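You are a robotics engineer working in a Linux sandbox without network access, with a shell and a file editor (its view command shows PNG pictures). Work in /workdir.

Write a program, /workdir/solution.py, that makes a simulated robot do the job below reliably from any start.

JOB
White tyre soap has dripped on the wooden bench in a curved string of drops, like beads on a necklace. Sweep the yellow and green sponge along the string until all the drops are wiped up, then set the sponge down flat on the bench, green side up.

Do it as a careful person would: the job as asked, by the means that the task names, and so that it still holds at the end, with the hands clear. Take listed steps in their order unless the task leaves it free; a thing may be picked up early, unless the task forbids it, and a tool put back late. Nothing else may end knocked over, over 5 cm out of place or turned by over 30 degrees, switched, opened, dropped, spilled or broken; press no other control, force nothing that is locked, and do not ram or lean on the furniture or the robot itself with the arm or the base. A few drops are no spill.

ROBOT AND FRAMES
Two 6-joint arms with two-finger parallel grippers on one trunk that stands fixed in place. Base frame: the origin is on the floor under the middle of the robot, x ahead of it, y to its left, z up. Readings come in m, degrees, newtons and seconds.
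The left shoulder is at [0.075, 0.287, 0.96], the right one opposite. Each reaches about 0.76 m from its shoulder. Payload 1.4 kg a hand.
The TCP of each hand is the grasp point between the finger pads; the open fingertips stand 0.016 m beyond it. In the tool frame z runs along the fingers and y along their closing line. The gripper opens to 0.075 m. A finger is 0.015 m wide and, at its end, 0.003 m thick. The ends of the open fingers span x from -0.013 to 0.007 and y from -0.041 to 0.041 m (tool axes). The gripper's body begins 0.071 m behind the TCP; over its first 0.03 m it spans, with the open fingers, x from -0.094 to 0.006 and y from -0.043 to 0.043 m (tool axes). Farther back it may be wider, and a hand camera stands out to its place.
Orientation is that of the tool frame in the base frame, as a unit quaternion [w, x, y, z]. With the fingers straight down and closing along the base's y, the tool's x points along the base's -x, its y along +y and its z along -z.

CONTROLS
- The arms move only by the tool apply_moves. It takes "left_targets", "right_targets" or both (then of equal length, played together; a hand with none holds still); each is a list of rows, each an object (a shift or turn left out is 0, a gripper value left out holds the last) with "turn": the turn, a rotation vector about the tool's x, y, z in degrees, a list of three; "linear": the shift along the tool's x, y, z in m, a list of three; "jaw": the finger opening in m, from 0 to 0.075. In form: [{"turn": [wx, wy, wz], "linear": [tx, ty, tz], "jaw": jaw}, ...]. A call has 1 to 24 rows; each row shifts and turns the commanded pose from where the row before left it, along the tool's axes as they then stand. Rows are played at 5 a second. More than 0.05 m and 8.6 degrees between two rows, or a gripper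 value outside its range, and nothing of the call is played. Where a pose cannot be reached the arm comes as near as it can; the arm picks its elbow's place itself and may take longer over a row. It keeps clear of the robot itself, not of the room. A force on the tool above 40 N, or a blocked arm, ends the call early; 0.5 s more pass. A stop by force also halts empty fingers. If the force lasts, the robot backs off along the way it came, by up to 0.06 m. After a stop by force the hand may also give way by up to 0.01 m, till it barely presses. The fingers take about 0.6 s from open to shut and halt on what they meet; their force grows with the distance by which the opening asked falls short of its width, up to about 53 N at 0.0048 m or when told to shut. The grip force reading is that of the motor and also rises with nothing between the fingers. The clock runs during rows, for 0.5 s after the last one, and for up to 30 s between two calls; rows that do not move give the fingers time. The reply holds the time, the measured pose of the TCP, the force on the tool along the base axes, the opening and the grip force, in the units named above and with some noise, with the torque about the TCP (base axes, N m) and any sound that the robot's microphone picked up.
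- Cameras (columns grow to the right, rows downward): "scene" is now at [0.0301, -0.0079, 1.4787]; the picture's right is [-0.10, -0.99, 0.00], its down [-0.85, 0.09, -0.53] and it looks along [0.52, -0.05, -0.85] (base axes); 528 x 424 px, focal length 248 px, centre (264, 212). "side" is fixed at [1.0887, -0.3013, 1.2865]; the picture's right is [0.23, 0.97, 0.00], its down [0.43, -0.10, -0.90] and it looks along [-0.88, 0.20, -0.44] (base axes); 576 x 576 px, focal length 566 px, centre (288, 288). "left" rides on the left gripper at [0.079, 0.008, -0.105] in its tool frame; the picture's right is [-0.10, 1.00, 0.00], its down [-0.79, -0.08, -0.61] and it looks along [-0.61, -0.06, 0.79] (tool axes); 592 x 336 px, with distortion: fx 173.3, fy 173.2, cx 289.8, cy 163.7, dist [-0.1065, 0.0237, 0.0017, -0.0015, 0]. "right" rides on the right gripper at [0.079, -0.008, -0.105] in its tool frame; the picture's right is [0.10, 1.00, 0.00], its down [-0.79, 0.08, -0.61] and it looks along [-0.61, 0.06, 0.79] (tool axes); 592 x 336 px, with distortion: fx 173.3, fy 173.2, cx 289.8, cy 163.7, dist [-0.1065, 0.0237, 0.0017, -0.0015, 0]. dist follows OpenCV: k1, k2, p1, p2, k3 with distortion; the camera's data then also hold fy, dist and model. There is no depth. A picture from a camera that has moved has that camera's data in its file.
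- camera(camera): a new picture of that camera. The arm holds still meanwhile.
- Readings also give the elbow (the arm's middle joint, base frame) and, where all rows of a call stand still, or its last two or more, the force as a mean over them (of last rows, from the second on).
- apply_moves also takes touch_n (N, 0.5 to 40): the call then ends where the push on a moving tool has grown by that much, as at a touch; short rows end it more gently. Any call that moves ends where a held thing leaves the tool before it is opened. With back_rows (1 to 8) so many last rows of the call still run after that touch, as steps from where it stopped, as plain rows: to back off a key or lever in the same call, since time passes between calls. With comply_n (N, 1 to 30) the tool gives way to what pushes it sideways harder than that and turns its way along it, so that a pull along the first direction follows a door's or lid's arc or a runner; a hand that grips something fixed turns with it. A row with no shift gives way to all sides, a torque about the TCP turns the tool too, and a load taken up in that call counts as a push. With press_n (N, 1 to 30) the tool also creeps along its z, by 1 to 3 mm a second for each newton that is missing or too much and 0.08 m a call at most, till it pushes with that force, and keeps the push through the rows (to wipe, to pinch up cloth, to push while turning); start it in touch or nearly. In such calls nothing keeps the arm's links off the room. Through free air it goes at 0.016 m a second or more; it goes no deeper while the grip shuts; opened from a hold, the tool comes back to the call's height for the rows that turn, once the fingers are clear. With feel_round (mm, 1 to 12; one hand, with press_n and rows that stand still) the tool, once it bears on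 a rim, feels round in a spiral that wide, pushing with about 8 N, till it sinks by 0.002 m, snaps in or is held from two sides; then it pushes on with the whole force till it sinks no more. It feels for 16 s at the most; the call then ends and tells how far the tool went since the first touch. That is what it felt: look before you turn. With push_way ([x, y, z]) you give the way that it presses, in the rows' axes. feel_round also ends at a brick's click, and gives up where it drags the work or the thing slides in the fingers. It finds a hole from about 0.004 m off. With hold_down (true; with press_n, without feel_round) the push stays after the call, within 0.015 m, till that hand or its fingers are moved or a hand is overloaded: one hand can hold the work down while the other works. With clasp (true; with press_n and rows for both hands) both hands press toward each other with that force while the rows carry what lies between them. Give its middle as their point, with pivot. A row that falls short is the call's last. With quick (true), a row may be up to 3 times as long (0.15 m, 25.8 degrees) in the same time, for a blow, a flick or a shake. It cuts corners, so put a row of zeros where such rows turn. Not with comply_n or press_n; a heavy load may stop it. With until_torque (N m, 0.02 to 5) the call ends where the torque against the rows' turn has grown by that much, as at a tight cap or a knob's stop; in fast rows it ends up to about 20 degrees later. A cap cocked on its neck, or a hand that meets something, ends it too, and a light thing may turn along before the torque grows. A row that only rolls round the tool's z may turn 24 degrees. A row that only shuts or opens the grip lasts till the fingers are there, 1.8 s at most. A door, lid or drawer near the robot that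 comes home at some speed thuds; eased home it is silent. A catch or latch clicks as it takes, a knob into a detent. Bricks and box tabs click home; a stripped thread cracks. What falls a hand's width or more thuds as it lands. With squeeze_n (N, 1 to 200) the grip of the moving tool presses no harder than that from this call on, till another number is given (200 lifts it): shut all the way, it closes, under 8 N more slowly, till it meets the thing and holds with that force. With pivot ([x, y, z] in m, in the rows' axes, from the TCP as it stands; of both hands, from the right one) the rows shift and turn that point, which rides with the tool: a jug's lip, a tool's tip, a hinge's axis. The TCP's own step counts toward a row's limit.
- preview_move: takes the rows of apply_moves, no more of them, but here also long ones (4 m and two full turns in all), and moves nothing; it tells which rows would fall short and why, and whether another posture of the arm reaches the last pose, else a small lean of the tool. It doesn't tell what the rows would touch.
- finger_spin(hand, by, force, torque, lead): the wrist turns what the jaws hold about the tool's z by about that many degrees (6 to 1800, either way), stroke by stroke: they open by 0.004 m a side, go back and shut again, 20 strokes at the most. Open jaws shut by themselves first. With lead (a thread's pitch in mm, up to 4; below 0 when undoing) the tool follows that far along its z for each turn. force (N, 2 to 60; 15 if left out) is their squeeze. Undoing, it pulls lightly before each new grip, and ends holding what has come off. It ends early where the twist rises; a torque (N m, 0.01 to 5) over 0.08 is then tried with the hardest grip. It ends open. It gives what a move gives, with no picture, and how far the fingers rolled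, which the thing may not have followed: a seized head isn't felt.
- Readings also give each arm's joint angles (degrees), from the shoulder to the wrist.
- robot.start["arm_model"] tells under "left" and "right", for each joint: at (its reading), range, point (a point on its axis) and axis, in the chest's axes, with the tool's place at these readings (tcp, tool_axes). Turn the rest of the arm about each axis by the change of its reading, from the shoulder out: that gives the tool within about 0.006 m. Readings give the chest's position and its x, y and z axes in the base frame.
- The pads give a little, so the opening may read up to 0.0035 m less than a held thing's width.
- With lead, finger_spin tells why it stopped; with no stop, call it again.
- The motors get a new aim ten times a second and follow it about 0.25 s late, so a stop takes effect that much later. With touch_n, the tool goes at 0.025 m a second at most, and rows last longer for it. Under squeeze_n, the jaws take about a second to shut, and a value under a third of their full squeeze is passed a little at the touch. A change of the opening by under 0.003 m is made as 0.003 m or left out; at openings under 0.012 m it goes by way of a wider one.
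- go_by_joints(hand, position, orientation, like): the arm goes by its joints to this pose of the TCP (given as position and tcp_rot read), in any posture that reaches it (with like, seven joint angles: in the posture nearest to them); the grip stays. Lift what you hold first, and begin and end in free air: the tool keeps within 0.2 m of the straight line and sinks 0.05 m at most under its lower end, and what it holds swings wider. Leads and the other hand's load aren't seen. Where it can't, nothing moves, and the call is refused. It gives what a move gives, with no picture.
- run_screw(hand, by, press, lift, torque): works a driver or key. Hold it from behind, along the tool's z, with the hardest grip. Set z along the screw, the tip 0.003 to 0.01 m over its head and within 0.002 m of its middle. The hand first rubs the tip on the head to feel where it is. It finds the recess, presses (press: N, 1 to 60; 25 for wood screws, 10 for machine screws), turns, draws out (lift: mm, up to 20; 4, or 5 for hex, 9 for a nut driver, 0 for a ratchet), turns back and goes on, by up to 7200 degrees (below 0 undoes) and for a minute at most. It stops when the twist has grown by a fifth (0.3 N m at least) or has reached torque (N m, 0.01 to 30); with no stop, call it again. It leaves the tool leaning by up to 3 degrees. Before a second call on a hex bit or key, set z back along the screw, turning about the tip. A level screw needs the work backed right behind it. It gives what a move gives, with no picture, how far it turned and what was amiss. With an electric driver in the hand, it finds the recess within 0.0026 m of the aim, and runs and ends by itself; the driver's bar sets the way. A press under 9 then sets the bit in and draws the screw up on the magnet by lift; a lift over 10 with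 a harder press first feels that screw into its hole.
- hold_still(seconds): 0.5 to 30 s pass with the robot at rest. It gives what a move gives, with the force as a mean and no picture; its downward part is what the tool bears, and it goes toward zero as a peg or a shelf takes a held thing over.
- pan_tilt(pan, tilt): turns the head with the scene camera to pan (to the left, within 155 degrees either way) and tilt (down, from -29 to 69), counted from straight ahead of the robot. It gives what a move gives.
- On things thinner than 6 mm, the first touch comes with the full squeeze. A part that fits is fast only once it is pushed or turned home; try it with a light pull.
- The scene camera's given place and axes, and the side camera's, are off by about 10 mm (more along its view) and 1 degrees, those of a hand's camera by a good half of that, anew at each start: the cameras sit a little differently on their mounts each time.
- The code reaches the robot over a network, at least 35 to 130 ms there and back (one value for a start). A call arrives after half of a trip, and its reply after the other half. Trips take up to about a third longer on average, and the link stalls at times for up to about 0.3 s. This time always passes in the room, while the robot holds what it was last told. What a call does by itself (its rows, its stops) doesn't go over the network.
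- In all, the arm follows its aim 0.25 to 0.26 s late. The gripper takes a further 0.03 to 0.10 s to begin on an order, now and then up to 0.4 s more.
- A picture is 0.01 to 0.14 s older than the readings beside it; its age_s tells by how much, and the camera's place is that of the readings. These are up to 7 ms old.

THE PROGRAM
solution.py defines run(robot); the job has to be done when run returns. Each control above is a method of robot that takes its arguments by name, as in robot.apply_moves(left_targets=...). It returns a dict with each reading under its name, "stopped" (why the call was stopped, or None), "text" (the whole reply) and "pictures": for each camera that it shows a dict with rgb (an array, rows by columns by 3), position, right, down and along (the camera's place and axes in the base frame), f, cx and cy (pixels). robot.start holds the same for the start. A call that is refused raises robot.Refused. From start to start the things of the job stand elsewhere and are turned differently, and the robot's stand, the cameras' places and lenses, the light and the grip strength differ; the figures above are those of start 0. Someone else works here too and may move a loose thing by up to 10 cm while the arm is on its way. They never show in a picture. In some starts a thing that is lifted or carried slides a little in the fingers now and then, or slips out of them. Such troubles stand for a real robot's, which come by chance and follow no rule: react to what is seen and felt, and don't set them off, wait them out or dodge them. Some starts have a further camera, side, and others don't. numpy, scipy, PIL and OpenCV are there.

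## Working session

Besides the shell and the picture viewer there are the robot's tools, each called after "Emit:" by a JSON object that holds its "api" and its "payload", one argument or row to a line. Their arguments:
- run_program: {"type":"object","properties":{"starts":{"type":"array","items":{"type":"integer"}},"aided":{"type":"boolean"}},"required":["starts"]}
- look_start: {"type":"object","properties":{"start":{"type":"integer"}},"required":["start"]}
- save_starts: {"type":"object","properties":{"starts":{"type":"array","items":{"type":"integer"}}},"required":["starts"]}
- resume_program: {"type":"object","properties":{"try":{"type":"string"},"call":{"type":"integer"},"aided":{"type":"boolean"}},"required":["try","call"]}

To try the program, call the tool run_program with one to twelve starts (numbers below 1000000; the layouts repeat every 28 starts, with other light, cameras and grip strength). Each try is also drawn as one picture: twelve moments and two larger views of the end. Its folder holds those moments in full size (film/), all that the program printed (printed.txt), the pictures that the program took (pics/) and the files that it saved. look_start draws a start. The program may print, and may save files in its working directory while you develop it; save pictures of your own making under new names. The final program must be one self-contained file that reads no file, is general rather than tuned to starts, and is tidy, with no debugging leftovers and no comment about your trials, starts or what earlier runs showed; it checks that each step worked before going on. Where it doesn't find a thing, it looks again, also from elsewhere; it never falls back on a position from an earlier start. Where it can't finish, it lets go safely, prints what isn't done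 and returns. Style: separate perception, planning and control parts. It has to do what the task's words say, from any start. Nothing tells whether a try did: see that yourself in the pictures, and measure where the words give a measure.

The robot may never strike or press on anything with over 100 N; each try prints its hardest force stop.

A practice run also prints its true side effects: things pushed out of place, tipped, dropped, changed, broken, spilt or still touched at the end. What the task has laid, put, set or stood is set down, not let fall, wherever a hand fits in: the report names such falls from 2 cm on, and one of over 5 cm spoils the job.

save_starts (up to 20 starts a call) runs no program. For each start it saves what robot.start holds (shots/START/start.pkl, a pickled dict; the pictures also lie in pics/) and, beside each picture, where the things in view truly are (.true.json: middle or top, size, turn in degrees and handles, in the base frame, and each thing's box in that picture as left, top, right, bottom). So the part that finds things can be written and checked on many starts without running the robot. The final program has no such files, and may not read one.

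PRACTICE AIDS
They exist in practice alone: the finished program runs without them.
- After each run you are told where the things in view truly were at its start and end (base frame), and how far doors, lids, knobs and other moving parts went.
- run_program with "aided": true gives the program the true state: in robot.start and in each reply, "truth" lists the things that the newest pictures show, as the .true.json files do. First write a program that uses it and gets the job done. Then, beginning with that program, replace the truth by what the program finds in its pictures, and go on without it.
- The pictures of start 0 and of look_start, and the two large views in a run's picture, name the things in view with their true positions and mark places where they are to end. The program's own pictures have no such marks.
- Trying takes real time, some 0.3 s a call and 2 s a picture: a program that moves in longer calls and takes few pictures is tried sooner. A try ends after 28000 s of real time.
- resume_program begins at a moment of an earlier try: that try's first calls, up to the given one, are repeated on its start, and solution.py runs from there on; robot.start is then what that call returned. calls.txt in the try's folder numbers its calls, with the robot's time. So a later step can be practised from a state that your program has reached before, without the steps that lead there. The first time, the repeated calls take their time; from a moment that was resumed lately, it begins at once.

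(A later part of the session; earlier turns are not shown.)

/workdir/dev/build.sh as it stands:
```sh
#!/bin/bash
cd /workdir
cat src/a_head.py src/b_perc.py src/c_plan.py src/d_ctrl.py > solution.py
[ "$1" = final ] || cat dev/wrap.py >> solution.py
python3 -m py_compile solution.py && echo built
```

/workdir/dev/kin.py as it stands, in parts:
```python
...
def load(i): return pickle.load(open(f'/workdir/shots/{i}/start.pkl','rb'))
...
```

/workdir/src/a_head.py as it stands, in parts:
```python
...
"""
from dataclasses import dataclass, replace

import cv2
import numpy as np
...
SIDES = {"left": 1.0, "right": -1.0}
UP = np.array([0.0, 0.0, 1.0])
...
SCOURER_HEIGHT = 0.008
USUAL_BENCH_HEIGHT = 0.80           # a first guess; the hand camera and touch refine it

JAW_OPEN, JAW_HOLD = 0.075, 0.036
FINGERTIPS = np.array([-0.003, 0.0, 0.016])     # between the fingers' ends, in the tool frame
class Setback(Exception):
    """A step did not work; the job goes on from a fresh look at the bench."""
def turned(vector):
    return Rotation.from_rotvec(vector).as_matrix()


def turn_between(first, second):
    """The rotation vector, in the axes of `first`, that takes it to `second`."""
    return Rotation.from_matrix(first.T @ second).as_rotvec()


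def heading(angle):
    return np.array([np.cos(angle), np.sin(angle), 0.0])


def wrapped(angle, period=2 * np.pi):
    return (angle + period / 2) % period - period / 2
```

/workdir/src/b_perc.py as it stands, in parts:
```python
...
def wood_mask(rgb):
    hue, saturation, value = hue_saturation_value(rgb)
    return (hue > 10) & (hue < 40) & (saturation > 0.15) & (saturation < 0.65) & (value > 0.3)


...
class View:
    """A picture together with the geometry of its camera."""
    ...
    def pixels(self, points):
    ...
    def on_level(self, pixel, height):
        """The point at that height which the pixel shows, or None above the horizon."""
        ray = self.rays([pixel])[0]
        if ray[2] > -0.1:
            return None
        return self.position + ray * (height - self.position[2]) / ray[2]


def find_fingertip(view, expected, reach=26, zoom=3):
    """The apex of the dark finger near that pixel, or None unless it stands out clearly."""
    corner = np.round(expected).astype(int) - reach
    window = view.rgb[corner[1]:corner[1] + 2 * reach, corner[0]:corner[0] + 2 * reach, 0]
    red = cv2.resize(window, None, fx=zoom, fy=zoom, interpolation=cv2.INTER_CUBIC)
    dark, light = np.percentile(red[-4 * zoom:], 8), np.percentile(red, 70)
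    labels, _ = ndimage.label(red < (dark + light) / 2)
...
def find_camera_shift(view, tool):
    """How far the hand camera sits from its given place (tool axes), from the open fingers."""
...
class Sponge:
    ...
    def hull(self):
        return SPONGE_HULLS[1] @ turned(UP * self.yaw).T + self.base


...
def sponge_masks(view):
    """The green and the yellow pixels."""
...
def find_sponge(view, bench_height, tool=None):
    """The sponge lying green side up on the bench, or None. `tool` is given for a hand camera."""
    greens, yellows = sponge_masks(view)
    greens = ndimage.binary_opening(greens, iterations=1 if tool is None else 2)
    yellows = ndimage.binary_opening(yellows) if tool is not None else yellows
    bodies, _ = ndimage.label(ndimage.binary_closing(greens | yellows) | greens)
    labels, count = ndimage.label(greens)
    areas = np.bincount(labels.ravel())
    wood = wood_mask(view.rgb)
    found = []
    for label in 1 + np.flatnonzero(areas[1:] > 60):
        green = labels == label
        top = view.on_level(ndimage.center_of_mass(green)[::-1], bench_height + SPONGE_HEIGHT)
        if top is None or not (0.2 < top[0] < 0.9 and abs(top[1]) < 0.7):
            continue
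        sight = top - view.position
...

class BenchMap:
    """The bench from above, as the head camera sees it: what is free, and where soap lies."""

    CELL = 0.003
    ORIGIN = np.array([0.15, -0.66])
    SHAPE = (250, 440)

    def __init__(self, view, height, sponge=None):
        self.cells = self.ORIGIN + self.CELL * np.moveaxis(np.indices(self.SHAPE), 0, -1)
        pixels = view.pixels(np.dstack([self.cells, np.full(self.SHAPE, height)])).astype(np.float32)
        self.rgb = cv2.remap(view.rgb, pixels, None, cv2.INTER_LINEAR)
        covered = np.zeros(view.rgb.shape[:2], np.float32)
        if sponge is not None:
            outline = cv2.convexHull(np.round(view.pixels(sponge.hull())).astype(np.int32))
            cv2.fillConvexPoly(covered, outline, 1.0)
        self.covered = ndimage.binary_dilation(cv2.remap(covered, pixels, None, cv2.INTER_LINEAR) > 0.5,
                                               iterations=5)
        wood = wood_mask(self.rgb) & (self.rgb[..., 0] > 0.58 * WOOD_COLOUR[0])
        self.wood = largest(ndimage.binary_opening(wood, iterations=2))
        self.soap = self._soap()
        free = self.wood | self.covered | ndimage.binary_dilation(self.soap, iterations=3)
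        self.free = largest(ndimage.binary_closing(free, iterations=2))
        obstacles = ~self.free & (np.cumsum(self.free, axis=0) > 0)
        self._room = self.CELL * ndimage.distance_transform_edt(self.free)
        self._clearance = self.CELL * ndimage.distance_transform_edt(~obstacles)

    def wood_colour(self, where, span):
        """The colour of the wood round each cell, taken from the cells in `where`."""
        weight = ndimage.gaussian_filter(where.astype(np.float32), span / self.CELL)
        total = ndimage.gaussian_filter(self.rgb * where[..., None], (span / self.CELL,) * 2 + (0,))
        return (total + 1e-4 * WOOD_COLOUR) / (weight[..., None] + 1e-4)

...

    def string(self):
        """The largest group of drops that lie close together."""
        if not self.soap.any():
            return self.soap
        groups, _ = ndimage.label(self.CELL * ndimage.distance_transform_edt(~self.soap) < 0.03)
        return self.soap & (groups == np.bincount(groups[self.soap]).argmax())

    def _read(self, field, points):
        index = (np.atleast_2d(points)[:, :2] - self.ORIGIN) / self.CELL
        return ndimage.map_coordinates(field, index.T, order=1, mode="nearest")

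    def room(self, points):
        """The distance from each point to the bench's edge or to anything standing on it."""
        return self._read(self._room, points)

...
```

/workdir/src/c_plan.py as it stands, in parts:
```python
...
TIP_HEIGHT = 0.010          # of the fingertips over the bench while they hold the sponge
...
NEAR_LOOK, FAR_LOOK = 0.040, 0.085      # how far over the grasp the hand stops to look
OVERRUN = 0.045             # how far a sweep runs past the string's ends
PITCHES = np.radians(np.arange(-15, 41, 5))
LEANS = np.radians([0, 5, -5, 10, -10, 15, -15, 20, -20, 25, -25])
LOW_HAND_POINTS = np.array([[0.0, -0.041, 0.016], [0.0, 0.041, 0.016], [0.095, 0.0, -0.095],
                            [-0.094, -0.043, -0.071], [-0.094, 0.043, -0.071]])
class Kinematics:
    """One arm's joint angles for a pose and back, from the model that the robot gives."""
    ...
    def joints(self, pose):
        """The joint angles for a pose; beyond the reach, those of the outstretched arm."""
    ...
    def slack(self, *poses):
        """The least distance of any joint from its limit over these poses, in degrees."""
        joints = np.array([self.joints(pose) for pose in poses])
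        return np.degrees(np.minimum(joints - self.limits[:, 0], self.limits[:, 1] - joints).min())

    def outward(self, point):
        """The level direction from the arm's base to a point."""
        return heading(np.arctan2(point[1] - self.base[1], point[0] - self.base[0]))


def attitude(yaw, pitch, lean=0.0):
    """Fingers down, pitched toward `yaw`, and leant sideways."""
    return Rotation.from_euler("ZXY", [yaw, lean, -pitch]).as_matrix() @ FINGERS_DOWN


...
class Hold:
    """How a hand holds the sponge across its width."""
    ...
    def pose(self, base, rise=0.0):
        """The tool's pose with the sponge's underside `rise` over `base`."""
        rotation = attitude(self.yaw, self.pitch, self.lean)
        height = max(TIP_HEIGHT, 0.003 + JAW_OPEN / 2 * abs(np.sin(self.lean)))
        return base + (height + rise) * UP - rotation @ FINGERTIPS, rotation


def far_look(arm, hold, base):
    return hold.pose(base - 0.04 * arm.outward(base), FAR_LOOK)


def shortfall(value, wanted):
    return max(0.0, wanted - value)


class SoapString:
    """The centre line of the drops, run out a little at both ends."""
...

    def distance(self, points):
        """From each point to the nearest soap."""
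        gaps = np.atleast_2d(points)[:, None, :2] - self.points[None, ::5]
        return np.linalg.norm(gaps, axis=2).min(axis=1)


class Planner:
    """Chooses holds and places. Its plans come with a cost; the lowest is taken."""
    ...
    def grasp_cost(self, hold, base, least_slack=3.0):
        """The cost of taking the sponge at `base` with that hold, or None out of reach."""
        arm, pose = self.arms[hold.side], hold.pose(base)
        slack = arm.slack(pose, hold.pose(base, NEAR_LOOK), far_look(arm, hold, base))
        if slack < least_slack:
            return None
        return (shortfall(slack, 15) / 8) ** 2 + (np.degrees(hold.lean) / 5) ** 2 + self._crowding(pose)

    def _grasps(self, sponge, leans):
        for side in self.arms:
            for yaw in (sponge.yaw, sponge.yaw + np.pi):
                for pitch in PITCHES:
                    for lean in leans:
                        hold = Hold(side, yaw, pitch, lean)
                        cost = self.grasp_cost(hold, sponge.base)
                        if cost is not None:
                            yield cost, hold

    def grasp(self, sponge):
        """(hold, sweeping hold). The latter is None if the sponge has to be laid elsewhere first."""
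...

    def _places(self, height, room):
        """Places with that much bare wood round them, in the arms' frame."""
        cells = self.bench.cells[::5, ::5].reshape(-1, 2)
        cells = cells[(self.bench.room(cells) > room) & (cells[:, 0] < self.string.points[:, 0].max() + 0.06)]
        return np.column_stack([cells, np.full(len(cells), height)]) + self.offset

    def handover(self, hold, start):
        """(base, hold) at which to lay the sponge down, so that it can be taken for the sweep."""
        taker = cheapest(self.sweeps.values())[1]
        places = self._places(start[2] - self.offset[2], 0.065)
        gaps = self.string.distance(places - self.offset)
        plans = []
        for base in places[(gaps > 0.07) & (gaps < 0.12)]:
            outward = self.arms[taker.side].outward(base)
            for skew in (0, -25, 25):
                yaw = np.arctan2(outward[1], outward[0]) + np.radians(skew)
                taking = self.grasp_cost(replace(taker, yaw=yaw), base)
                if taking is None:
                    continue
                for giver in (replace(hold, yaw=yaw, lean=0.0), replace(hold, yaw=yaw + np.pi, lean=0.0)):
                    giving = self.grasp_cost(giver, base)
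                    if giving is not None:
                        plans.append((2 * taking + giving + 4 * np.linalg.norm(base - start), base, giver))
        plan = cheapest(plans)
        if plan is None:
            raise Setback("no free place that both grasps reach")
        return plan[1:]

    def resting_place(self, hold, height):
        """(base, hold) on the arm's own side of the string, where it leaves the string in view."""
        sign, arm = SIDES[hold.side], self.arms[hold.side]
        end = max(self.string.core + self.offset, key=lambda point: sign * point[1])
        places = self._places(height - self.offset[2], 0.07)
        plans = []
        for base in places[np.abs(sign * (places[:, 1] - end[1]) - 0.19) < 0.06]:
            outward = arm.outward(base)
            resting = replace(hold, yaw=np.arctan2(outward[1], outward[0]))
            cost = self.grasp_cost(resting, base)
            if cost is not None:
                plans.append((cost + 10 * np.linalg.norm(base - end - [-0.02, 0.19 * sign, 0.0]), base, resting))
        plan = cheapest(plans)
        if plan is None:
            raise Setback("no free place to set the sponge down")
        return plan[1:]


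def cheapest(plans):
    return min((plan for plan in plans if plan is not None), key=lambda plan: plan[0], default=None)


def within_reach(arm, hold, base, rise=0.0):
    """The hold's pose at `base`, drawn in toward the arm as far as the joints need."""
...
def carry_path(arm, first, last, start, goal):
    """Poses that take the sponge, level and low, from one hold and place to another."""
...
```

```bash
cd /workdir && python3 - <<'E'
import re
s=open('src/b_perc.py').read()

s=s.replace('''        return self.position + ray * (height - self.position[2]) / ray[2]

''','''        return self.position + ray * (height - self.position[2]) / ray[2]

    def silhouette(self, points):
        """The pixels that the convex hull of these points takes up."""
        mask = np.zeros(self.rgb.shape[:2], np.uint8)
        cv2.fillConvexPoly(mask, cv2.convexHull(np.round(self.pixels(points)).astype(np.int32)), 1)
        return mask > 0

''',1)

s=s.replace('''class BenchMap:
''','''def lies_in_place(view, sponge, tool):
    """Whether a hand camera still shows the sponge where it found it."""
    expected = view.silhouette(tool[0] + (sponge.hull() - tool[0]) @ sponge.tilt)
    return expected.any() and np.logical_or(*sponge_masks(view))[expected].mean() > 0.7


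class BenchMap:
''',1)

old=s[s.index("        covered = np.zeros(view.rgb.shape[:2], np.float32)"):s.index("        wood = wood_mask(self.rgb) & (self.rgb[..., 0]")]
s=s.replace(old,'''        self.covered = np.zeros(self.SHAPE, bool)
        if sponge is not None:
            hidden = cv2.remap(view.silhouette(sponge.hull()).astype(np.uint8), pixels, None, cv2.INTER_NEAREST)
            self.covered = ndimage.binary_dilation(hidden, iterations=5)
''',1)

old=s[s.index("    def string(self):"):s.index("    def _read(self")]
s=s.replace(old,'''    def near(self, mask, distance):
        return self.CELL * ndimage.distance_transform_edt(~mask) < distance if mask.any() else mask

    def string(self):
        """The largest group of drops, and the bench under the sponge where a drop may be hidden."""
        if not self.soap.any():
            return self.soap
        groups, _ = ndimage.label(self.near(self.soap, 0.03))
        drops = self.soap & (groups == np.bincount(groups[self.soap]).argmax())
        return drops | (self.near(drops, 0.04) & ndimage.binary_erosion(self.covered, iterations=4))

    def film(self, stained):
        """Where the cells that had soap on them are still milkier than the wood round them."""
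        inner = (ndimage.binary_erosion(stained) & ~self.covered).astype(np.float32)
        clean = self.wood & ~self.covered & ~ndimage.binary_dilation(stained | self.soap, iterations=3)
        ratios = self.rgb / self.wood_colour(clean, 0.015)
        red, blue = (ndimage.gaussian_filter(ratios[..., n] * inner, 2) for n in (0, 2))
        milky = (blue > 1.08 * ndimage.gaussian_filter(inner, 2)) & (blue > 1.035 * red)
        return ndimage.binary_opening(milky & (inner > 0))

''',1)
s=s.replace("    labels, count = ndimage.label(greens)\n","    labels, _ = ndimage.label(greens)\n")
open('src/b_perc.py','w').write(s)

s=open('src/c_plan.py').read()
s=s.replace("OVERRUN = 0.045 ","OVERRUN = 0.060 ")
s=s.replace('''    def distance(self, points):''','''    def aside(self, points):
        """How far across the centre line these points lie, on average."""
        nearest = np.linalg.norm(points[:, None] - self.path[None, :, :2], axis=2).argmin(axis=1)
        return np.mean((points - self.path[nearest, :2]) @ self.across[:2])

    def distance(self, points):''',1)
s=s.replace('''            if cost is not None:
                plans.append((cost + 10 * np.linalg.norm(base - end - [-0.02, 0.19 * sign, 0.0]), base, resting))
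''','''            if cost is not None:
                cost += 10 * np.linalg.norm(base - end - [0.0, 0.17 * sign, 0.0])
                plans.append((cost + 20 * shortfall(self.bench.room(base - self.offset)[0], 0.10), base, resting))
''',1)
s=s.replace("end[1]) - 0.19) < 0.06]","end[1]) - 0.2) < 0.06]")
open('src/c_plan.py','w').write(s)

s=open('src/a_head.py').read()
s=s.replace("USUAL_BENCH_HEIGHT = 0.80           # a first guess; the hand camera and touch refine it","BENCH_HEIGHT = 0.80         # a first guess, which the hand camera refines")
open('src/a_head.py','w').write(s)
E
cat > src/d_ctrl.py <<'E'
# -------------------------------------------------------------------------------- control

MAX_ROWS = 24
LEAST_GRIP = 1.5            # newtons; less means that the fingers are empty
PRESS_DEPTH = 0.018         # how far the aim lies under the bench in a sweep; the soft arm makes it a push
LANES = (0.0, 0.0, -0.016, -0.016, 0.0, 0.016, 0.016, 0.0, 0.0)     # one round of passes
HEAD_POSES = ((0, 55), (25, 60), (-25, 60), (0, 69), (0, 40))       # pan and tilt in degrees
MAX_ROUNDS, MAX_ATTEMPTS = 4, 12


class Link:
    """The robot and its newest readings."""

    def __init__(self, robot):
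        self.robot, self.readings = robot, dict(robot.start)

    def call(self, control, **arguments):
        try:
            reply = getattr(self.robot, control)(**arguments)
        except self.robot.Refused as refusal:
            raise Setback(f"{control} was refused: {refusal}") from refusal
        self.readings.update(reply)
        return reply

    def picture(self, camera):
        return self.call("camera", camera=camera)["pictures"][camera]


class Arm:
    """One arm. It keeps track of the pose that the motors aim at, which the soft joints trail."""

    def __init__(self, link, side):
        self.link, self.side = link, side
        self.model = Kinematics(link.readings["arm_model"][side], np.array(link.readings["chest position"]))
        self._command = self.reading
        self.camera_shift = None

    @property
    def reading(self):
        w, x, y, z = self.link.readings[f"{self.side}_tcp_rot"]
        return np.array(self.link.readings[f"{self.side}_position"]), Rotation.from_quat([x, y, z, w]).as_matrix()

    @property
    def position(self):
        return self.reading[0]

    @property
    def aim(self):
        return self._command[0], self.model.tilt @ self._command[1]

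    @property
    def is_open(self):
        return self.link.readings[f"{self.side}_opening"] > JAW_OPEN - 0.002

    @property
    def holds(self):
        return not self.is_open and self.link.readings[f"{self.side}_grip_force"] > LEAST_GRIP

    def view(self):
        """A picture from the hand's camera, which is calibrated as soon as the fingers stand out."""
        picture = self.link.picture(self.side)
        if self.camera_shift is None and self.is_open:
            self.camera_shift = find_camera_shift(View(picture), self.reading)
        return View(picture, 0.0 if self.camera_shift is None else self.reading[1] @ self.camera_shift)

    def _play(self, rows):
        """Play rows; returns why they were stopped, or None."""
        stopped = self.link.call("apply_moves", **{f"{self.side}_targets": rows})["stopped"]
        if stopped:
            self._command = self.reading
        return stopped

    def _divided(self, poses, step):
        """Straight ways from pose to pose, in steps that neither tool nor joints take too fast."""
        way = [self.aim]
        for pose in poses:
            position, rotation = way[-1]
            shift, turn = pose[0] - position, turn_between(rotation, pose[1])
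            swing = np.abs(self.model.joints(pose) - self.model.joints(way[-1]))[:3].max()
            count = 1 + int(max(np.linalg.norm(shift) / step, 0.2 * swing / step, np.linalg.norm(turn) / 0.12))
            way += [(position + shift * n / count, rotation @ turned(turn * n / count)) for n in range(1, count + 1)]
        return way[1:]

    def _row(self, pose):
        """The row that takes the aim on to this pose."""
        position, rotation = self._command
        self._command = pose[0], self.model.tilt.T @ pose[1]
        return {"linear": (rotation.T @ (pose[0] - position)).tolist(),
                "turn": np.degrees(turn_between(rotation, self._command[1])).tolist()}

    def follow(self, poses, step=0.03):
        """Move through these poses, by `step` a row at most."""
        way = self._divided(poses, step)
        while way:
            part, way = way[:MAX_ROWS], way[MAX_ROWS:]
            stopped = self._play([self._row(pose) for pose in part])
            if stopped and "left the tool" in stopped and self.holds:
                # The soft sponge only shifted in the grip: go on from where the arm halted.
                reached = np.argmin([gap_between(self.aim, pose) for pose in part])
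                way = self._divided(part[reached + 1:] + way, step)
            elif stopped:
                raise Setback(stopped)

    def glide(self, poses, step=0.03):
        """Follow poses through free air, and check that the arm has got there."""
        self.follow(poses, step)
        if gap_between(self.reading, self._command) > 0.04:
            self._command = self.reading
            raise Setback(f"the {self.side} arm fell short of its aim")

    def travel(self, pose):
        """Go to a pose with all joints turning evenly, no lower than the way's ends."""
        first, last = self.model.joints(self.aim), self.model.joints(pose)
        floor = [-np.inf, -np.inf, min(self.aim[0][2], pose[0][2])]
        count = 1 + int(max(np.abs(last - first).max() / 0.1, np.linalg.norm(pose[0] - self.aim[0]) / 0.025))
        way = [self.model.pose(first + (last - first) * n / count) for n in range(1, count)]
        self.glide([(np.maximum(position, floor), rotation) for position, rotation in way] + [pose], 0.04)

    def rise(self, height):
        """Go up to that height, drawing the hand in where the arm is too short for it."""
        position, rotation = self.aim
        way = []
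        for z in np.arange(position[2] + 0.015, height + 0.01, 0.015):
            position = np.append(position[:2], z)
            for _ in range(4):
                if self.model.slack((position, rotation)) < 5:
                    position = position - 0.003 * self.model.outward(position)
            way.append((position, rotation))
        self.glide(way, 0.02)

    def lower(self, height):
        """Bring the read height down to this one, making up for the joints' friction."""
        for _ in range(3):
            excess = self.position[2] - height
            if excess > 0.002 and self.aim[0][2] > height - 0.012:
                self.follow([(self.aim[0] - min(0.7 * excess, 0.008) * UP, self.aim[1])], 0.003)

    def lead(self, direction):
        """How far the aim is ahead of the tool in that direction, as a vector."""
        return ((self.aim[0] - self.position) @ direction) * direction

    def set_jaw(self, opening):
        for _ in range(3):
            if not self._play([{"jaw": opening}, {}, {}]):
                break


class Job:
    """The steps of the job, and what is known of its state."""

    def __init__(self, robot):
        self.link = Link(robot)
        self.arms = {side: Arm(self.link, side) for side in SIDES}
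        self.offset = np.zeros(3)       # from the head camera's places to the arms'
        self.bench = self.string = None
        self.stained = np.zeros(BenchMap.SHAPE, bool)       # wherever soap has been seen
        self.lanes, self.rounds, self.bias = [], 0, 0.0     # the passes still due, in this round
        self.wiped = self.laid = False

    def run(self):
        for _ in range(MAX_ATTEMPTS):
            try:
                sponge = self.survey()
                if self.laid and not self.lanes:
                    break
                self.work(sponge)
            except Setback as setback:
                print(f"Setback: {setback}.")
                self.let_go()
        self.report()

    def work(self, seen):
        """Take the sponge, do the wiping that is due if this hold can, and set the sponge down."""
        planner, hold, base = self.take(seen)
        if self.lanes and not planner.sweeps_with(hold):
            hold, base = self.carry(hold, base, *planner.handover(hold, base))
        else:
            while self.lanes:
                hold, base = self.sweep(hold, base, planner.sweeps_with(hold))
                hold, base = self.carry(hold, base, *planner.resting_place(hold, base[2]))
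                self.note_soap(BenchMap(View(self.link.picture("scene")), BENCH_HEIGHT))
                planner = self.planner()
        self.set_down(hold, base)

    def report(self):
        if not self.wiped:
            print("Not done: the drops are not all wiped up.")
        if not self.laid:
            print("Not done: the sponge is not set down flat, green side up.")
        if self.wiped and self.laid:
            print("Done: the drops are wiped up, and the sponge lies flat, green side up.")

    # Looking

    def park(self, arm):
        """Take a hand out of the head camera's way, to where its own camera sees the bench."""
        pose = np.array([0.28, 0.44 * SIDES[arm.side], BENCH_HEIGHT + 0.20]), attitude(0.0, np.radians(15))
        if np.linalg.norm(arm.position - pose[0]) > 0.03:
            arm.rise(BENCH_HEIGHT + 0.11)
            arm.travel(pose)

    def survey(self):
        """Map the bench and find the sponge, from one viewpoint after another."""
        for arm in self.arms.values():
            self.park(arm)
        for pan, tilt in HEAD_POSES:
            self.link.call("pan_tilt", pan=pan, tilt=tilt)
            view = View(self.link.picture("scene"))
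            sponge = find_sponge(view, BENCH_HEIGHT)
            for arm in self.arms.values():
                sponge = sponge or find_sponge(arm.view(), BENCH_HEIGHT, arm.reading)
            self.bench = BenchMap(view, BENCH_HEIGHT, sponge)
            if sponge is not None and (self.stained.any() or self.bench.soap.any()):
                self.note_soap(self.bench)
                return sponge
        self.laid = False
        raise Setback("the sponge is not in sight" if sponge is None else "the drops are not in sight")

    def note_soap(self, bench):
        """Add the soap in view to the string, and call for a round of passes if any is left."""
        drops = bench.soap & bench.near(self.stained, 0.06) if self.stained.any() else bench.string()
        self.stained |= drops
        self.string = SoapString(bench.cells[self.stained], BENCH_HEIGHT)
        left = drops | bench.film(self.stained)
        self.wiped = not self.lanes and not left.any()
        if left.any() and not self.lanes and self.rounds < MAX_ROUNDS:
            self.lanes, self.rounds = list(LANES), self.rounds + 1
            self.bias += self.string.aside(bench.cells[left])

    def planner(self):
        return Planner({side: arm.model for side, arm in self.arms.items()}, self.bench, self.string, self.offset)

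    def calibrate(self, arm):
        """Move the parked hand about till its camera sees the fingertips against bare wood."""
        position, rotation = arm.aim
        for shift in (0.0, 0.04, -0.04, 0.08, -0.08):
            if arm.camera_shift is None:
                if shift:
                    arm.travel((position + [shift, 0.0, -0.03], rotation))
                arm.view()

    def look_closely(self, arm, expected, tolerance):
        """The sponge as the hand camera finds it, provided that it has not been moved."""
        sponge = find_sponge(arm.view(), expected.base[2], arm.reading)
        if sponge is None:
            raise Setback("the hand camera does not see the sponge")
        if (np.linalg.norm((sponge.base - expected.base)[:2]) > tolerance
                or abs(wrapped(sponge.yaw - expected.yaw, np.pi)) > np.radians(15)):
            raise Setback("the sponge is no longer where it was")
        arm.model.tilt = sponge.tilt
        return sponge

    # Handling the sponge

    def approach(self, seen):
        """Bring a hand over the sponge that the survey saw; returns the sponge and the hold."""
        sponge = replace(seen, base=seen.base + self.offset)
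        hold = self.planner().grasp(sponge)
        for _ in range(3):
            arm = self.arms[hold.side]
            for other in self.arms.values():
                if other is not arm:
                    self.park(other)
            if arm.camera_shift is None:
                self.park(arm)
                self.calibrate(arm)
            arm.travel(far_look(arm.model, hold, sponge.base))
            sponge = self.look_closely(arm, replace(seen, base=np.append(seen.base[:2], sponge.base[2])), 0.05)
            self.offset = sponge.base - seen.base
            before, hold = hold, self.planner().grasp(sponge, hold)
            if hold.resembles(before):
                return sponge, hold
        raise Setback("no grasp holds up on a closer look")

    def take(self, seen):
        """Grasp the sponge; returns the planner, the hold and the sponge's base."""
        sponge, hold = self.approach(seen)
        arm, lead = self.arms[hold.side], 0.0
        for _ in range(5):
            position, rotation = hold.pose(sponge.base, NEAR_LOOK)
            arm.glide([(position + 0.7 * lead, rotation)], 0.012)
            sponge = self.look_closely(arm, sponge, 0.02)
            hold = replace(hold, yaw=hold.yaw + wrapped(sponge.yaw - hold.yaw, np.pi))
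            across = heading(hold.yaw + np.pi / 2)
            lead = arm.lead(across)
            if abs((hold.pose(sponge.base, NEAR_LOOK)[0] - arm.position) @ across) < 0.003:
                break
        self.offset = sponge.base - seen.base
        position, rotation = hold.pose(sponge.base)
        self.laid = False
        arm.glide([(position + lead, rotation)], 0.006)
        arm.lower(position[2])
        if not lies_in_place(arm.view(), sponge, arm.reading):
            raise Setback("the sponge is not between the fingers")
        arm.set_jaw(JAW_HOLD)
        self.check_hold(arm)
        return self.planner(), hold, sponge.base

    def check_hold(self, arm):
        if not arm.holds:
            raise Setback("the sponge is not in the grip")

    def carry(self, hold, start, goal_hold, goal):
        arm = self.arms[hold.side]
        arm.glide(carry_path(arm.model, hold, goal_hold, start, goal), 0.025)
        self.check_hold(arm)
        return goal_hold, goal

    def sweep(self, hold, start, sweeping):
        """Rub the sponge to and fro along the string, ending on the arm's own side."""
        if sweeping is None:
            raise Setback("this hold does not reach the whole string")
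        arm, across = self.arms[hold.side], self.string.across
        path = self.string.path + self.offset
        if (SIDES[hold.side] > 0) != (len(self.lanes) % 2 == 1):
            path = path[::-1]
        self.carry(hold, start, sweeping, path[0])
        depth, lead = PRESS_DEPTH + 0.003 * (self.rounds - 1), 0.0
        while self.lanes:
            shift = (self.bias + self.lanes[0]) * across + lead
            arm.follow([within_reach(arm.model, sweeping, base + shift, -depth) for base in path], 0.014)
            self.check_hold(arm)
            lead, path, self.lanes = arm.lead(across), path[::-1], self.lanes[1:]
        return sweeping, path[0]

    def set_down(self, hold, base):
        """Press the sponge lightly on the bench, let go, and see that it lies as it should."""
        arm = self.arms[hold.side]
        arm.follow([within_reach(arm.model, hold, base, -0.007)], 0.006)
        self.check_hold(arm)
        arm.set_jaw(JAW_OPEN)
        arm.rise(base[2] + 0.075)
        self.laid = find_sponge(arm.view(), base[2], arm.reading) is not None

    def let_go(self):
        """Put down whatever a hand still holds, where it is, and clear the bench."""
        for arm in self.arms.values():
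            try:
                if arm.holds:
                    position, rotation = arm.aim
                    tips = position + rotation @ FINGERTIPS
                    drop = tips[2] - (BENCH_HEIGHT + self.offset[2] + TIP_HEIGHT - 0.007)
                    arm.follow([(position - drop * UP, rotation)], 0.006)
                if not arm.is_open:
                    arm.set_jaw(JAW_OPEN)
                self.park(arm)
            except Setback as setback:
                print(f"Setback while letting go: {setback}.")


def run(robot):
    Job(robot).run()
E
python3 - <<'E'
s=open('/workdir/src/a_head.py').read()
s=s.replace('''def heading(angle):''','''def gap_between(first, second):
    """How far two poses are apart, with a radian counted as 0.2 m."""
    return np.linalg.norm(first[0] - second[0]) + 0.2 * np.linalg.norm(turn_between(first[1], second[1]))


def heading(angle):''',1)
open('/workdir/src/a_head.py','w').write(s)
s=open('/workdir/src/c_plan.py').read()
s=s.replace('''        return base + (height + rise) * UP - rotation @ FINGERTIPS, rotation
''','''        return base + (height + rise) * UP - rotation @ FINGERTIPS, rotation

    def resembles(self, other):
        """Whether the same hand comes from the same end of the sponge."""
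        return self.side == other.side and abs(wrapped(self.yaw - other.yaw)) < np.pi / 2
''',1)
old=s[s.index("    def _grasps(self"):s.index("    def _places(self")]
s=s.replace(old,'''    def sweeps_with(self, hold):
        """The hold for sweeping that this one can be turned into, or None."""
        plan = self.sweeps[hold.side, hold.pitch]
        best = cheapest(self.sweeps.values())
        return plan[1] if plan and not hold.lean and plan[0] < best[0] + 6 else None

    def grasp(self, sponge, begun=None):
        """The hold to take the sponge with: one that can sweep, else one that can fetch it.

        A hold like the one `begun` is preferred.
        """
        best_sweep = cheapest(self.sweeps.values())
        if best_sweep is None:
            raise Setback("neither arm reaches the whole string of drops")
        plans = []
        for side, yaw, pitch, lean in product(self.arms, (sponge.yaw, sponge.yaw + np.pi), PITCHES, LEANS):
            hold = Hold(side, yaw, pitch, lean)
            cost = self.grasp_cost(hold, sponge.base)
            if cost is None:
                continue
            if self.sweeps_with(hold):
                cost += self.sweeps[side, pitch][0] - best_sweep[0]
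            else:
                cost += FETCH_COST + ((np.degrees(pitch) - 15) / 20) ** 2
            plans.append((cost - (3 if begun and hold.resembles(begun) else 0), hold))
        if not plans:
            raise Setback("the sponge is out of reach")
        return cheapest(plans)[1]

''',1)
s=s.replace('''LOW_HAND_POINTS =''','''FETCH_COST = 4.0            # of having to lay the sponge elsewhere before the sweep
LOW_HAND_POINTS =''',1)
s=s.replace('''        """(base, hold) at which to lay''','''        """(hold, base) at which to lay''')
s=s.replace('''4 * np.linalg.norm(base - start), base, giver))''','''4 * np.linalg.norm(base - start), giver, base))''')
s=s.replace('''        """(base, hold) on the arm's own side''','''        """(hold, base) on the arm's own side''')
s=s.replace('''0.10), base, resting))''','''0.10), resting, base))''')
open('/workdir/src/c_plan.py','w').write(s)
s=open('/workdir/src/a_head.py').read()
s=s.replace("from dataclasses import dataclass, replace\n","from dataclasses import dataclass, replace\nfrom itertools import product\n")
open('/workdir/src/a_head.py','w').write(s)
E
cat > dev/wrap.py <<'E'


# ---- development wrapper
import pickle as _pickle
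np.set_printoptions(precision=4, suppress=True, linewidth=200)
_run = run
_LOG = []
class _Rec:
    def __init__(s, r):
        s._r = r; s.start = r.start; s.Refused = r.Refused; _LOG.append(('start', {}, r.start))
    def __getattr__(s, n):
        def f(**k):
            o = getattr(s._r, n)(**k); _LOG.append((n, k, o)); return o
        return f
_OUT = open('trace.txt', 'w')
def _p(*a): print(*a, file=_OUT, flush=True)
_print = print
def print(*a, **k):
    _print(*a, **k)
    if 'file' not in k: _print('!!', *a, file=_OUT, flush=True)
_play0 = Arm._play
def _play(self, rows):
    aim = self._command
    st = _play0(self, rows); r = self.link.readings; h = self.side
    _p(f"[{len(_LOG)-1}] {h[0]} n={len(rows)} t={r['clock']} p={self.position} d={(1000*(self.position-aim[0])).round(0)} dr={np.degrees(aim[1]@turn_between(aim[1],self.reading[1])).round(1)} F={r[h+'_ft_force']} op={r[h+'_opening']} g={r[h+'_grip_force']} {(st or '')[:70]}")
    return st
Arm._play = _play
def _d(x):
    if isinstance(x, Hold): return f"Hold({x.side} yaw {np.degrees(wrapped(x.yaw)):.0f} pitch {np.degrees(x.pitch):.0f} lean {np.degrees(x.lean):.0f})"
    if isinstance(x, Sponge): return f"Sponge({x.base} yaw {np.degrees(x.yaw):.1f} tilt {np.degrees(Rotation.from_matrix(x.tilt).as_rotvec()[:2]).round(1)} mis {1000*x.misfit:.2f})"
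    if isinstance(x, tuple): return '(' + ', '.join(map(_d, x)) + ')'
    if isinstance(x, np.ndarray) and x.dtype == bool: return f'{x.sum()} cells'
    return str(x)
def _trace(owner, name):
    f = owner[name] if isinstance(owner, dict) else getattr(owner, name)
    def g(*a, **k):
        try: o = f(*a, **k)
        except Setback as e:
            _p(f'  >> {name} SETBACK {e}'); raise
        _p(f'  >> [{len(_LOG)-1}] {name}: {_d(o)}'); return o
    owner.__setitem__(name, g) if isinstance(owner, dict) else setattr(owner, name, g)
for _n in ('find_sponge', 'find_camera_shift', 'lies_in_place'): _trace(globals(), _n)
for _n in ('grasp', 'handover', 'resting_place'): _trace(Planner, _n)
for _n in ('film', 'string'): _trace(BenchMap, _n)
_set_jaw = Arm.set_jaw
def _sj(self, opening):
    _set_jaw(self, opening)
    if opening < JAW_OPEN: self.link.picture(self.side)
Arm.set_jaw = _sj
def run(robot):
    try: _run(_Rec(robot))
    finally: _pickle.dump(_LOG, open('log.pkl', 'wb'))
E
dev/build.sh; cat dev/t7.py
```

```text
built
exec(open('solution.py').read())
import pickle
for run_,h in (('005_start17','left'),('003_start0','right')):
    L=pickle.load(open(f'runs/{run_}/log.pkl','rb')); rd=None; sh=None
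    def qm(q): return Rotation.from_quat([*q[1:],q[0]]).as_matrix()
    for i,(n,k,o) in enumerate(L[:21]):
        if h+'_position' in o: rd=(np.array(o[h+'_position']),qm(o[h+'_tcp_rot']))
        if h in o['pictures']:
            x=find_camera_shift(View(o['pictures'][h]),rd)
            if sh is None: sh=x
            print(i,rd[0]); find_sponge(View(o['pictures'][h],0 if sh is None else rd[1]@sh),0.8,rd)
```

```bash
cd /workdir && cat > dev/t11.py <<'E'
import sys,pickle,time,numpy as np
exec(''.join(open('src/'+f).read() for f in ['a_head.py','b_perc.py','c_plan.py']))
np.set_printoptions(precision=3,suppress=True,linewidth=200,sign=' ')
def d(x): return f"{x.side} yaw {np.degrees(wrapped(x.yaw)):.0f} p {np.degrees(x.pitch):.0f} l {np.degrees(x.lean):.0f}" if x else None
for s in range(28):
    S=pickle.load(open(f'shots/{s}/start.pkl','rb')); v=View(S['pictures']['scene'])
    t=time.time(); sp=find_sponge(v,0.8)
    b=BenchMap(v,0.8,sp)
    if sp is None or not b.soap.any(): print(s,'none',sp is None); continue
    st=SoapString(b.cells[b.string()],0.8); t1=time.time()
    arms={h:Kinematics(S['arm_model'][h],np.array(S['chest position'])) for h in SIDES}
    P=Planner(arms,b,st,np.zeros(3)); t2=time.time()
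    try:
        h=P.grasp(sp); t3=time.time(); sw=P.sweeps_with(h)
        x=P.resting_place(sw,0.8) if sw else P.handover(h,sp.base)
        print(s,sp.base[:2],round(np.degrees(sp.yaw)),st.core[[0,-1],:2].ravel(),b.soap.sum(),b.string().sum(),'|',d(h),'slack %.0f'%arms[h.side].slack(h.pose(sp.base)),'|',d(sw),'|',d(x[0]),x[1][:2],np.round([t1-t,t2-t1,t3-t2,time.time()-t3],1))
    except Setback as e: print(s,e)
E
python3 dev/t11.py
```

```text
0 none False
1 none False
2 none False
3 no free place to set the sponge down
4 no free place to set the sponge down
5 none False
6 none False
7 no free place to set the sponge down
8 none False
9 none True
10 none False
11 none False
12 no free place to set the sponge down
13 none False
14 [ 0.521 -0.103] -29 [ 0.531 -0.084  0.503  0.045] 488 781 | right yaw -29 p 25 l 0 slack 43 | right yaw 12 p 25 l 0 | right yaw 6 p 25 l 0 [ 0.525 -0.255] [ 0.1  0.   0.1  0. ]
15 no free place to set the sponge down
16 [ 0.486 -0.204] 34 [ 0.515  0.019  0.529  0.032] 159 159 | right yaw 34 p 30 l 0 slack 65 | right yaw -5 p 30 l 0 | right yaw 18 p 30 l 0 [ 0.51 -0.15] [ 0.1  0.   0.1  0. ]
17 none False
18 [ 0.494 -0.161] 84 [ 0.571  0.026  0.541  0.123] 509 509 | right yaw 84 p 40 l 0 slack 45 | right yaw 28 p 40 l 0 | right yaw 16 p 40 l 0 [ 0.57 -0.15] [ 0.1  0.1  0.1  0. ]
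19 none False
20 no free place to set the sponge down
21 none False
22 none False
23 none False
24 none False
25 none False
26 [ 0.551 -0.112] -77 [ 0.546 -0.056  0.506  0.087] 524 576 | right yaw 103 p 20 l -5 slack 23 | None | right yaw 18 p 20 l 0 [ 0.57  -0.135] [ 0.1  0.   0.1  0.1]
27 none False
```

Emit:
{"api": "run_program", "payload": {
  "starts": [0,1,2,7,8,10]
}}

```text
start 0: the program ran to its end; ended at 100 s after 46 calls; force stops 0; side effects: none; picture: runs/007_start0/film.png
truly, at the start (base frame, m): sponge middle [0.476, -0.166, 0.816]; right bench drawer middle [0.488, -0.57, 0.685], slid to 0.0 (shut 0.0, open 0.33)
truly, at the end (base frame, m): sponge middle [0.502, 0.42, 0.816]; left bench drawer middle [0.488, 0.47, 0.685], slid to 0.0 (shut 0.0, open 0.33); right bench drawer middle [0.488, -0.57, 0.685], slid to 0.0 (shut 0.0, open 0.33); thirteenth length of the rear tyre bead middle [0.667, 0.505, 0.898], turned to -0.0 degrees (shut 0.0, open 85.0); twelfth length of the rear tyre bead middle [0.667, 0.595, 0.898], turned to -0.0 degrees (shut 0.0, open 85.0); fourteenth length of the rear tyre bead middle [0.702, 0.421, 0.898], turned to -0.0 degrees (shut 0.0, open 85.0)
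truly, parts that move: right bench drawer slides from 0 (shut) to 330 (open) mm: 0 at the start, 0 to 0 on the way, 0 at the end; left bench drawer slides from 0 (shut) to 330 (open) mm: 0 at the start, 0 to 0 on the way, 0 at the end; thirteenth length of the rear tyre bead turns from 0 (shut) to 85 (open) degrees: -0 at the start, -0 to -0 on the way, -0 at the end; twelfth length of the rear tyre bead turns from 0 (shut) to 85 (open) degrees: -0 at the start, -0 to -0 on the way, -0 at the end; fourteenth length of the rear tyre bead turns from 0 (shut) to 85 (open) degrees: -0 at the start, -0 to -0 on the way, -0 at the end; fifteenth length of the rear tyre bead turns from 0 (shut) to 85 (open) degrees: -0 at the start, -0 to -0 on the way, -0 at the end; sixteenth length of the rear tyre bead turns from 0 (shut) to 85 (open) degrees: -0 at the start, -0 to -0 on the way, -0 at the end; eleventh length of the rear tyre bead turns from 0 (shut) to 85 (open) degrees: -0 at the start, -0 to -0 on the way, -0 at the end
Done: the drops are wiped up, and the sponge lies flat, green side up.

start 1: the program ran to its end; ended at 127 s after 66 calls; force stops 0; side effects: none; picture: runs/007_start1/film.png
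truly, at the start (base frame, m): sponge middle [0.567, -0.088, 0.816]; new inner tube valve middle [0.674, -0.19, 0.836], turned -90.0 degrees; red valve tool middle [0.71, 0.199, 0.806], turned -70.0 degrees
truly, at the end (base frame, m): sponge middle [0.537, 0.351, 0.816]; left bench drawer middle [0.538, 0.42, 0.685], slid to 0.0 (shut 0.0, open 0.33); right bench drawer middle [0.538, -0.62, 0.685], slid to 0.0 (shut 0.0, open 0.33); thirteenth length of the rear tyre bead middle [0.717, 0.454, 0.898], turned to -0.0 degrees (shut 0.0, open 85.0)
truly, parts that move: left bench drawer slides from 0 (shut) to 330 (open) mm: 0 at the start, 0 to 0 on the way, 0 at the end; thirteenth length of the rear tyre bead turns from 0 (shut) to 85 (open) degrees: -0 at the start, -0 to -0 on the way, -0 at the end; right bench drawer slides from 0 (shut) to 330 (open) mm: 0 at the start, 0 to 0 on the way, 0 at the end; fourteenth length of the rear tyre bead turns from 0 (shut) to 85 (open) degrees: -0 at the start, -0 to -0 on the way, -0 at the end; fifteenth length of the rear tyre bead turns from 0 (shut) to 85 (open) degrees: -0 at the start, -0 to -0 on the way, -0 at the end; sixteenth length of the rear tyre bead turns from 0 (shut) to 85 (open) degrees: -0 at the start, -0 to -0 on the way, -0 at the end; twelfth length of the rear tyre bead turns from 0 (shut) to 85 (open) degrees: -0 at the start, -0 to -0 on the way, -0 at the end; eleventh length of the rear tyre bead turns from 0 (shut) to 85 (open) degrees: -0 at the start, -0 to -0 on the way, -0 at the end
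Done: the drops are wiped up, and the sponge lies flat, green side up.

start 2: the program ran to its end; ended at 106 s after 43 calls; force stops 0; side effects: none; picture: runs/007_start2/film.png
truly, at the start (base frame, m): sponge middle [0.499, -0.069, 0.816]; new inner tube valve middle [0.624, -0.24, 0.836], turned -90.0 degrees; red valve tool middle [0.66, 0.149, 0.806], turned -70.0 degrees
truly, at the end (base frame, m): sponge middle [0.506, -0.234, 0.816]; left bench drawer middle [0.488, 0.37, 0.685], slid to 0.0 (shut 0.0, open 0.33); thirteenth length of the rear tyre bead middle [0.667, 0.404, 0.898], turned to -0.0 degrees (shut 0.0, open 85.0); twelfth length of the rear tyre bead middle [0.667, 0.495, 0.898], turned to -0.0 degrees (shut 0.0, open 85.0); new inner tube valve middle [0.624, -0.24, 0.836], turned -90.0 degrees; right bench drawer middle [0.488, -0.67, 0.685], slid to 0.0 (shut 0.0, open 0.33)
truly, parts that move: left bench drawer slides from 0 (shut) to 330 (open) mm: 0 at the start, 0 to 0 on the way, 0 at the end; thirteenth length of the rear tyre bead turns from 0 (shut) to 85 (open) degrees: -0 at the start, -0 to -0 on the way, -0 at the end; twelfth length of the rear tyre bead turns from 0 (shut) to 85 (open) degrees: -0 at the start, -0 to -0 on the way, -0 at the end; right bench drawer slides from 0 (shut) to 330 (open) mm: 0 at the start, 0 to 0 on the way, 0 at the end; fifteenth length of the rear tyre bead turns from 0 (shut) to 85 (open) degrees: -0 at the start, -0 to -0 on the way, -0 at the end; fourteenth length of the rear tyre bead turns from 0 (shut) to 85 (open) degrees: -0 at the start, -0 to -0 on the way, -0 at the end; sixteenth length of the rear tyre bead turns from 0 (shut) to 85 (open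) degrees: -0 at the start, -0 to -0 on the way, -0 at the end
Done: the drops are wiped up, and the sponge lies flat, green side up.

start 7: the program ran to its end; ended at 109 s after 45 calls; force stops 0; side effects: none; picture: runs/007_start7/film.png
truly, at the start (base frame, m): sponge middle [0.562, -0.078, 0.816]; right bench drawer middle [0.538, -0.62, 0.685], slid to 0.0 (shut 0.0, open 0.33)
truly, at the end (base frame, m): sponge middle [0.55, 0.346, 0.816]; left bench drawer middle [0.538, 0.42, 0.685], slid to 0.0 (shut 0.0, open 0.33); right bench drawer middle [0.538, -0.62, 0.685], slid to 0.0 (shut 0.0, open 0.33); thirteenth length of the rear tyre bead middle [0.717, 0.455, 0.898], turned to -0.0 degrees (shut 0.0, open 85.0)
truly, parts that move: right bench drawer slides from 0 (shut) to 330 (open) mm: 0 at the start, 0 to 0 on the way, 0 at the end; left bench drawer slides from 0 (shut) to 330 (open) mm: 0 at the start, 0 to 0 on the way, 0 at the end; thirteenth length of the rear tyre bead turns from 0 (shut) to 85 (open) degrees: -0 at the start, -0 to -0 on the way, -0 at the end; fifteenth length of the rear tyre bead turns from 0 (shut) to 85 (open) degrees: -0 at the start, -0 to -0 on the way, -0 at the end; fourteenth length of the rear tyre bead turns from 0 (shut) to 85 (open) degrees: -0 at the start, -0 to -0 on the way, -0 at the end; sixteenth length of the rear tyre bead turns from 0 (shut) to 85 (open) degrees: -0 at the start, -0 to -0 on the way, -0 at the end; twelfth length of the rear tyre bead turns from 0 (shut) to 85 (open) degrees: -0 at the start, -0 to -0 on the way, -0 at the end; eleventh length of the rear tyre bead turns from 0 (shut) to 85 (open) degrees: -0 at the start, -0 to -0 on the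 way, -0 at the end
Done: the drops are wiped up, and the sponge lies flat, green side up.

start 8: the program ran to its end; ended at 113 s after 46 calls; force stops 0; side effects: none; picture: runs/007_start8/film.png
truly, at the start (base frame, m): sponge middle [0.575, -0.013, 0.816]
truly, at the end (base frame, m): sponge middle [0.536, 0.348, 0.816]; left bench drawer middle [0.538, 0.42, 0.685], slid to 0.0 (shut 0.0, open 0.33); thirteenth length of the rear tyre bead middle [0.717, 0.454, 0.898], turned to -0.0 degrees (shut 0.0, open 85.0); right bench drawer middle [0.538, -0.62, 0.685], slid to 0.0 (shut 0.0, open 0.33)
truly, parts that move: left bench drawer slides from 0 (shut) to 330 (open) mm: 0 at the start, 0 to 0 on the way, 0 at the end; thirteenth length of the rear tyre bead turns from 0 (shut) to 85 (open) degrees: -0 at the start, -0 to -0 on the way, -0 at the end; right bench drawer slides from 0 (shut) to 330 (open) mm: 0 at the start, 0 to 0 on the way, 0 at the end; fifteenth length of the rear tyre bead turns from 0 (shut) to 85 (open) degrees: -0 at the start, -0 to -0 on the way, -0 at the end; fourteenth length of the rear tyre bead turns from 0 (shut) to 85 (open) degrees: -0 at the start, -0 to -0 on the way, -0 at the end; sixteenth length of the rear tyre bead turns from 0 (shut) to 85 (open) degrees: -0 at the start, -0 to -0 on the way, -0 at the end; twelfth length of the rear tyre bead turns from 0 (shut) to 85 (open) degrees: -0 at the start, -0 to -0 on the way, -0 at the end; eleventh length of the rear tyre bead turns from 0 (shut) to 85 (open) degrees: -0 at the start, -0 to -0 on the way, -0 at the end
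Done: the drops are wiped up, and the sponge lies flat, green side up.

start 10: the program ran to its end; ended at 147 s after 244 calls; force stops 0; side effects: sponge is still touched; sponge was laid on the spill, not wiped over it; picture: runs/007_start10/film.png
truly, at the start (base frame, m): sponge middle [0.583, -0.236, 0.816]
truly, at the end (base frame, m): sponge middle [0.296, -0.418, 0.959]; left bench drawer middle [0.538, 0.42, 0.685], slid to 0.0 (shut 0.0, open 0.33); right bench drawer middle [0.538, -0.62, 0.685], slid to 0.0 (shut 0.0, open 0.33); thirteenth length of the rear tyre bead middle [0.717, 0.454, 0.898], turned to -0.0 degrees (shut 0.0, open 85.0)
truly, parts that move: left bench drawer slides from 0 (shut) to 330 (open) mm: 0 at the start, 0 to 0 on the way, 0 at the end; thirteenth length of the rear tyre bead turns from 0 (shut) to 85 (open) degrees: -0 at the start, -0 to -0 on the way, -0 at the end; right bench drawer slides from 0 (shut) to 330 (open) mm: 0 at the start, 0 to 0 on the way, 0 at the end
Setback: the sponge is not in sight.
Setback: the sponge is not in sight.
Setback: the sponge is not in sight.
Setback: the sponge is not in sight.
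Setback: the sponge is not in sight.
Setback: the sponge is not in sight.
Setback: the sponge is not in sight.
Setback: the sponge is not in sight.
Setback: the sponge is not in sight.
Setback: the sponge is not in sight.
Setback: the sponge is not in sight.
Not done: the drops are not all wiped up.
Not done: the sponge is not set down flat, green side up.
```

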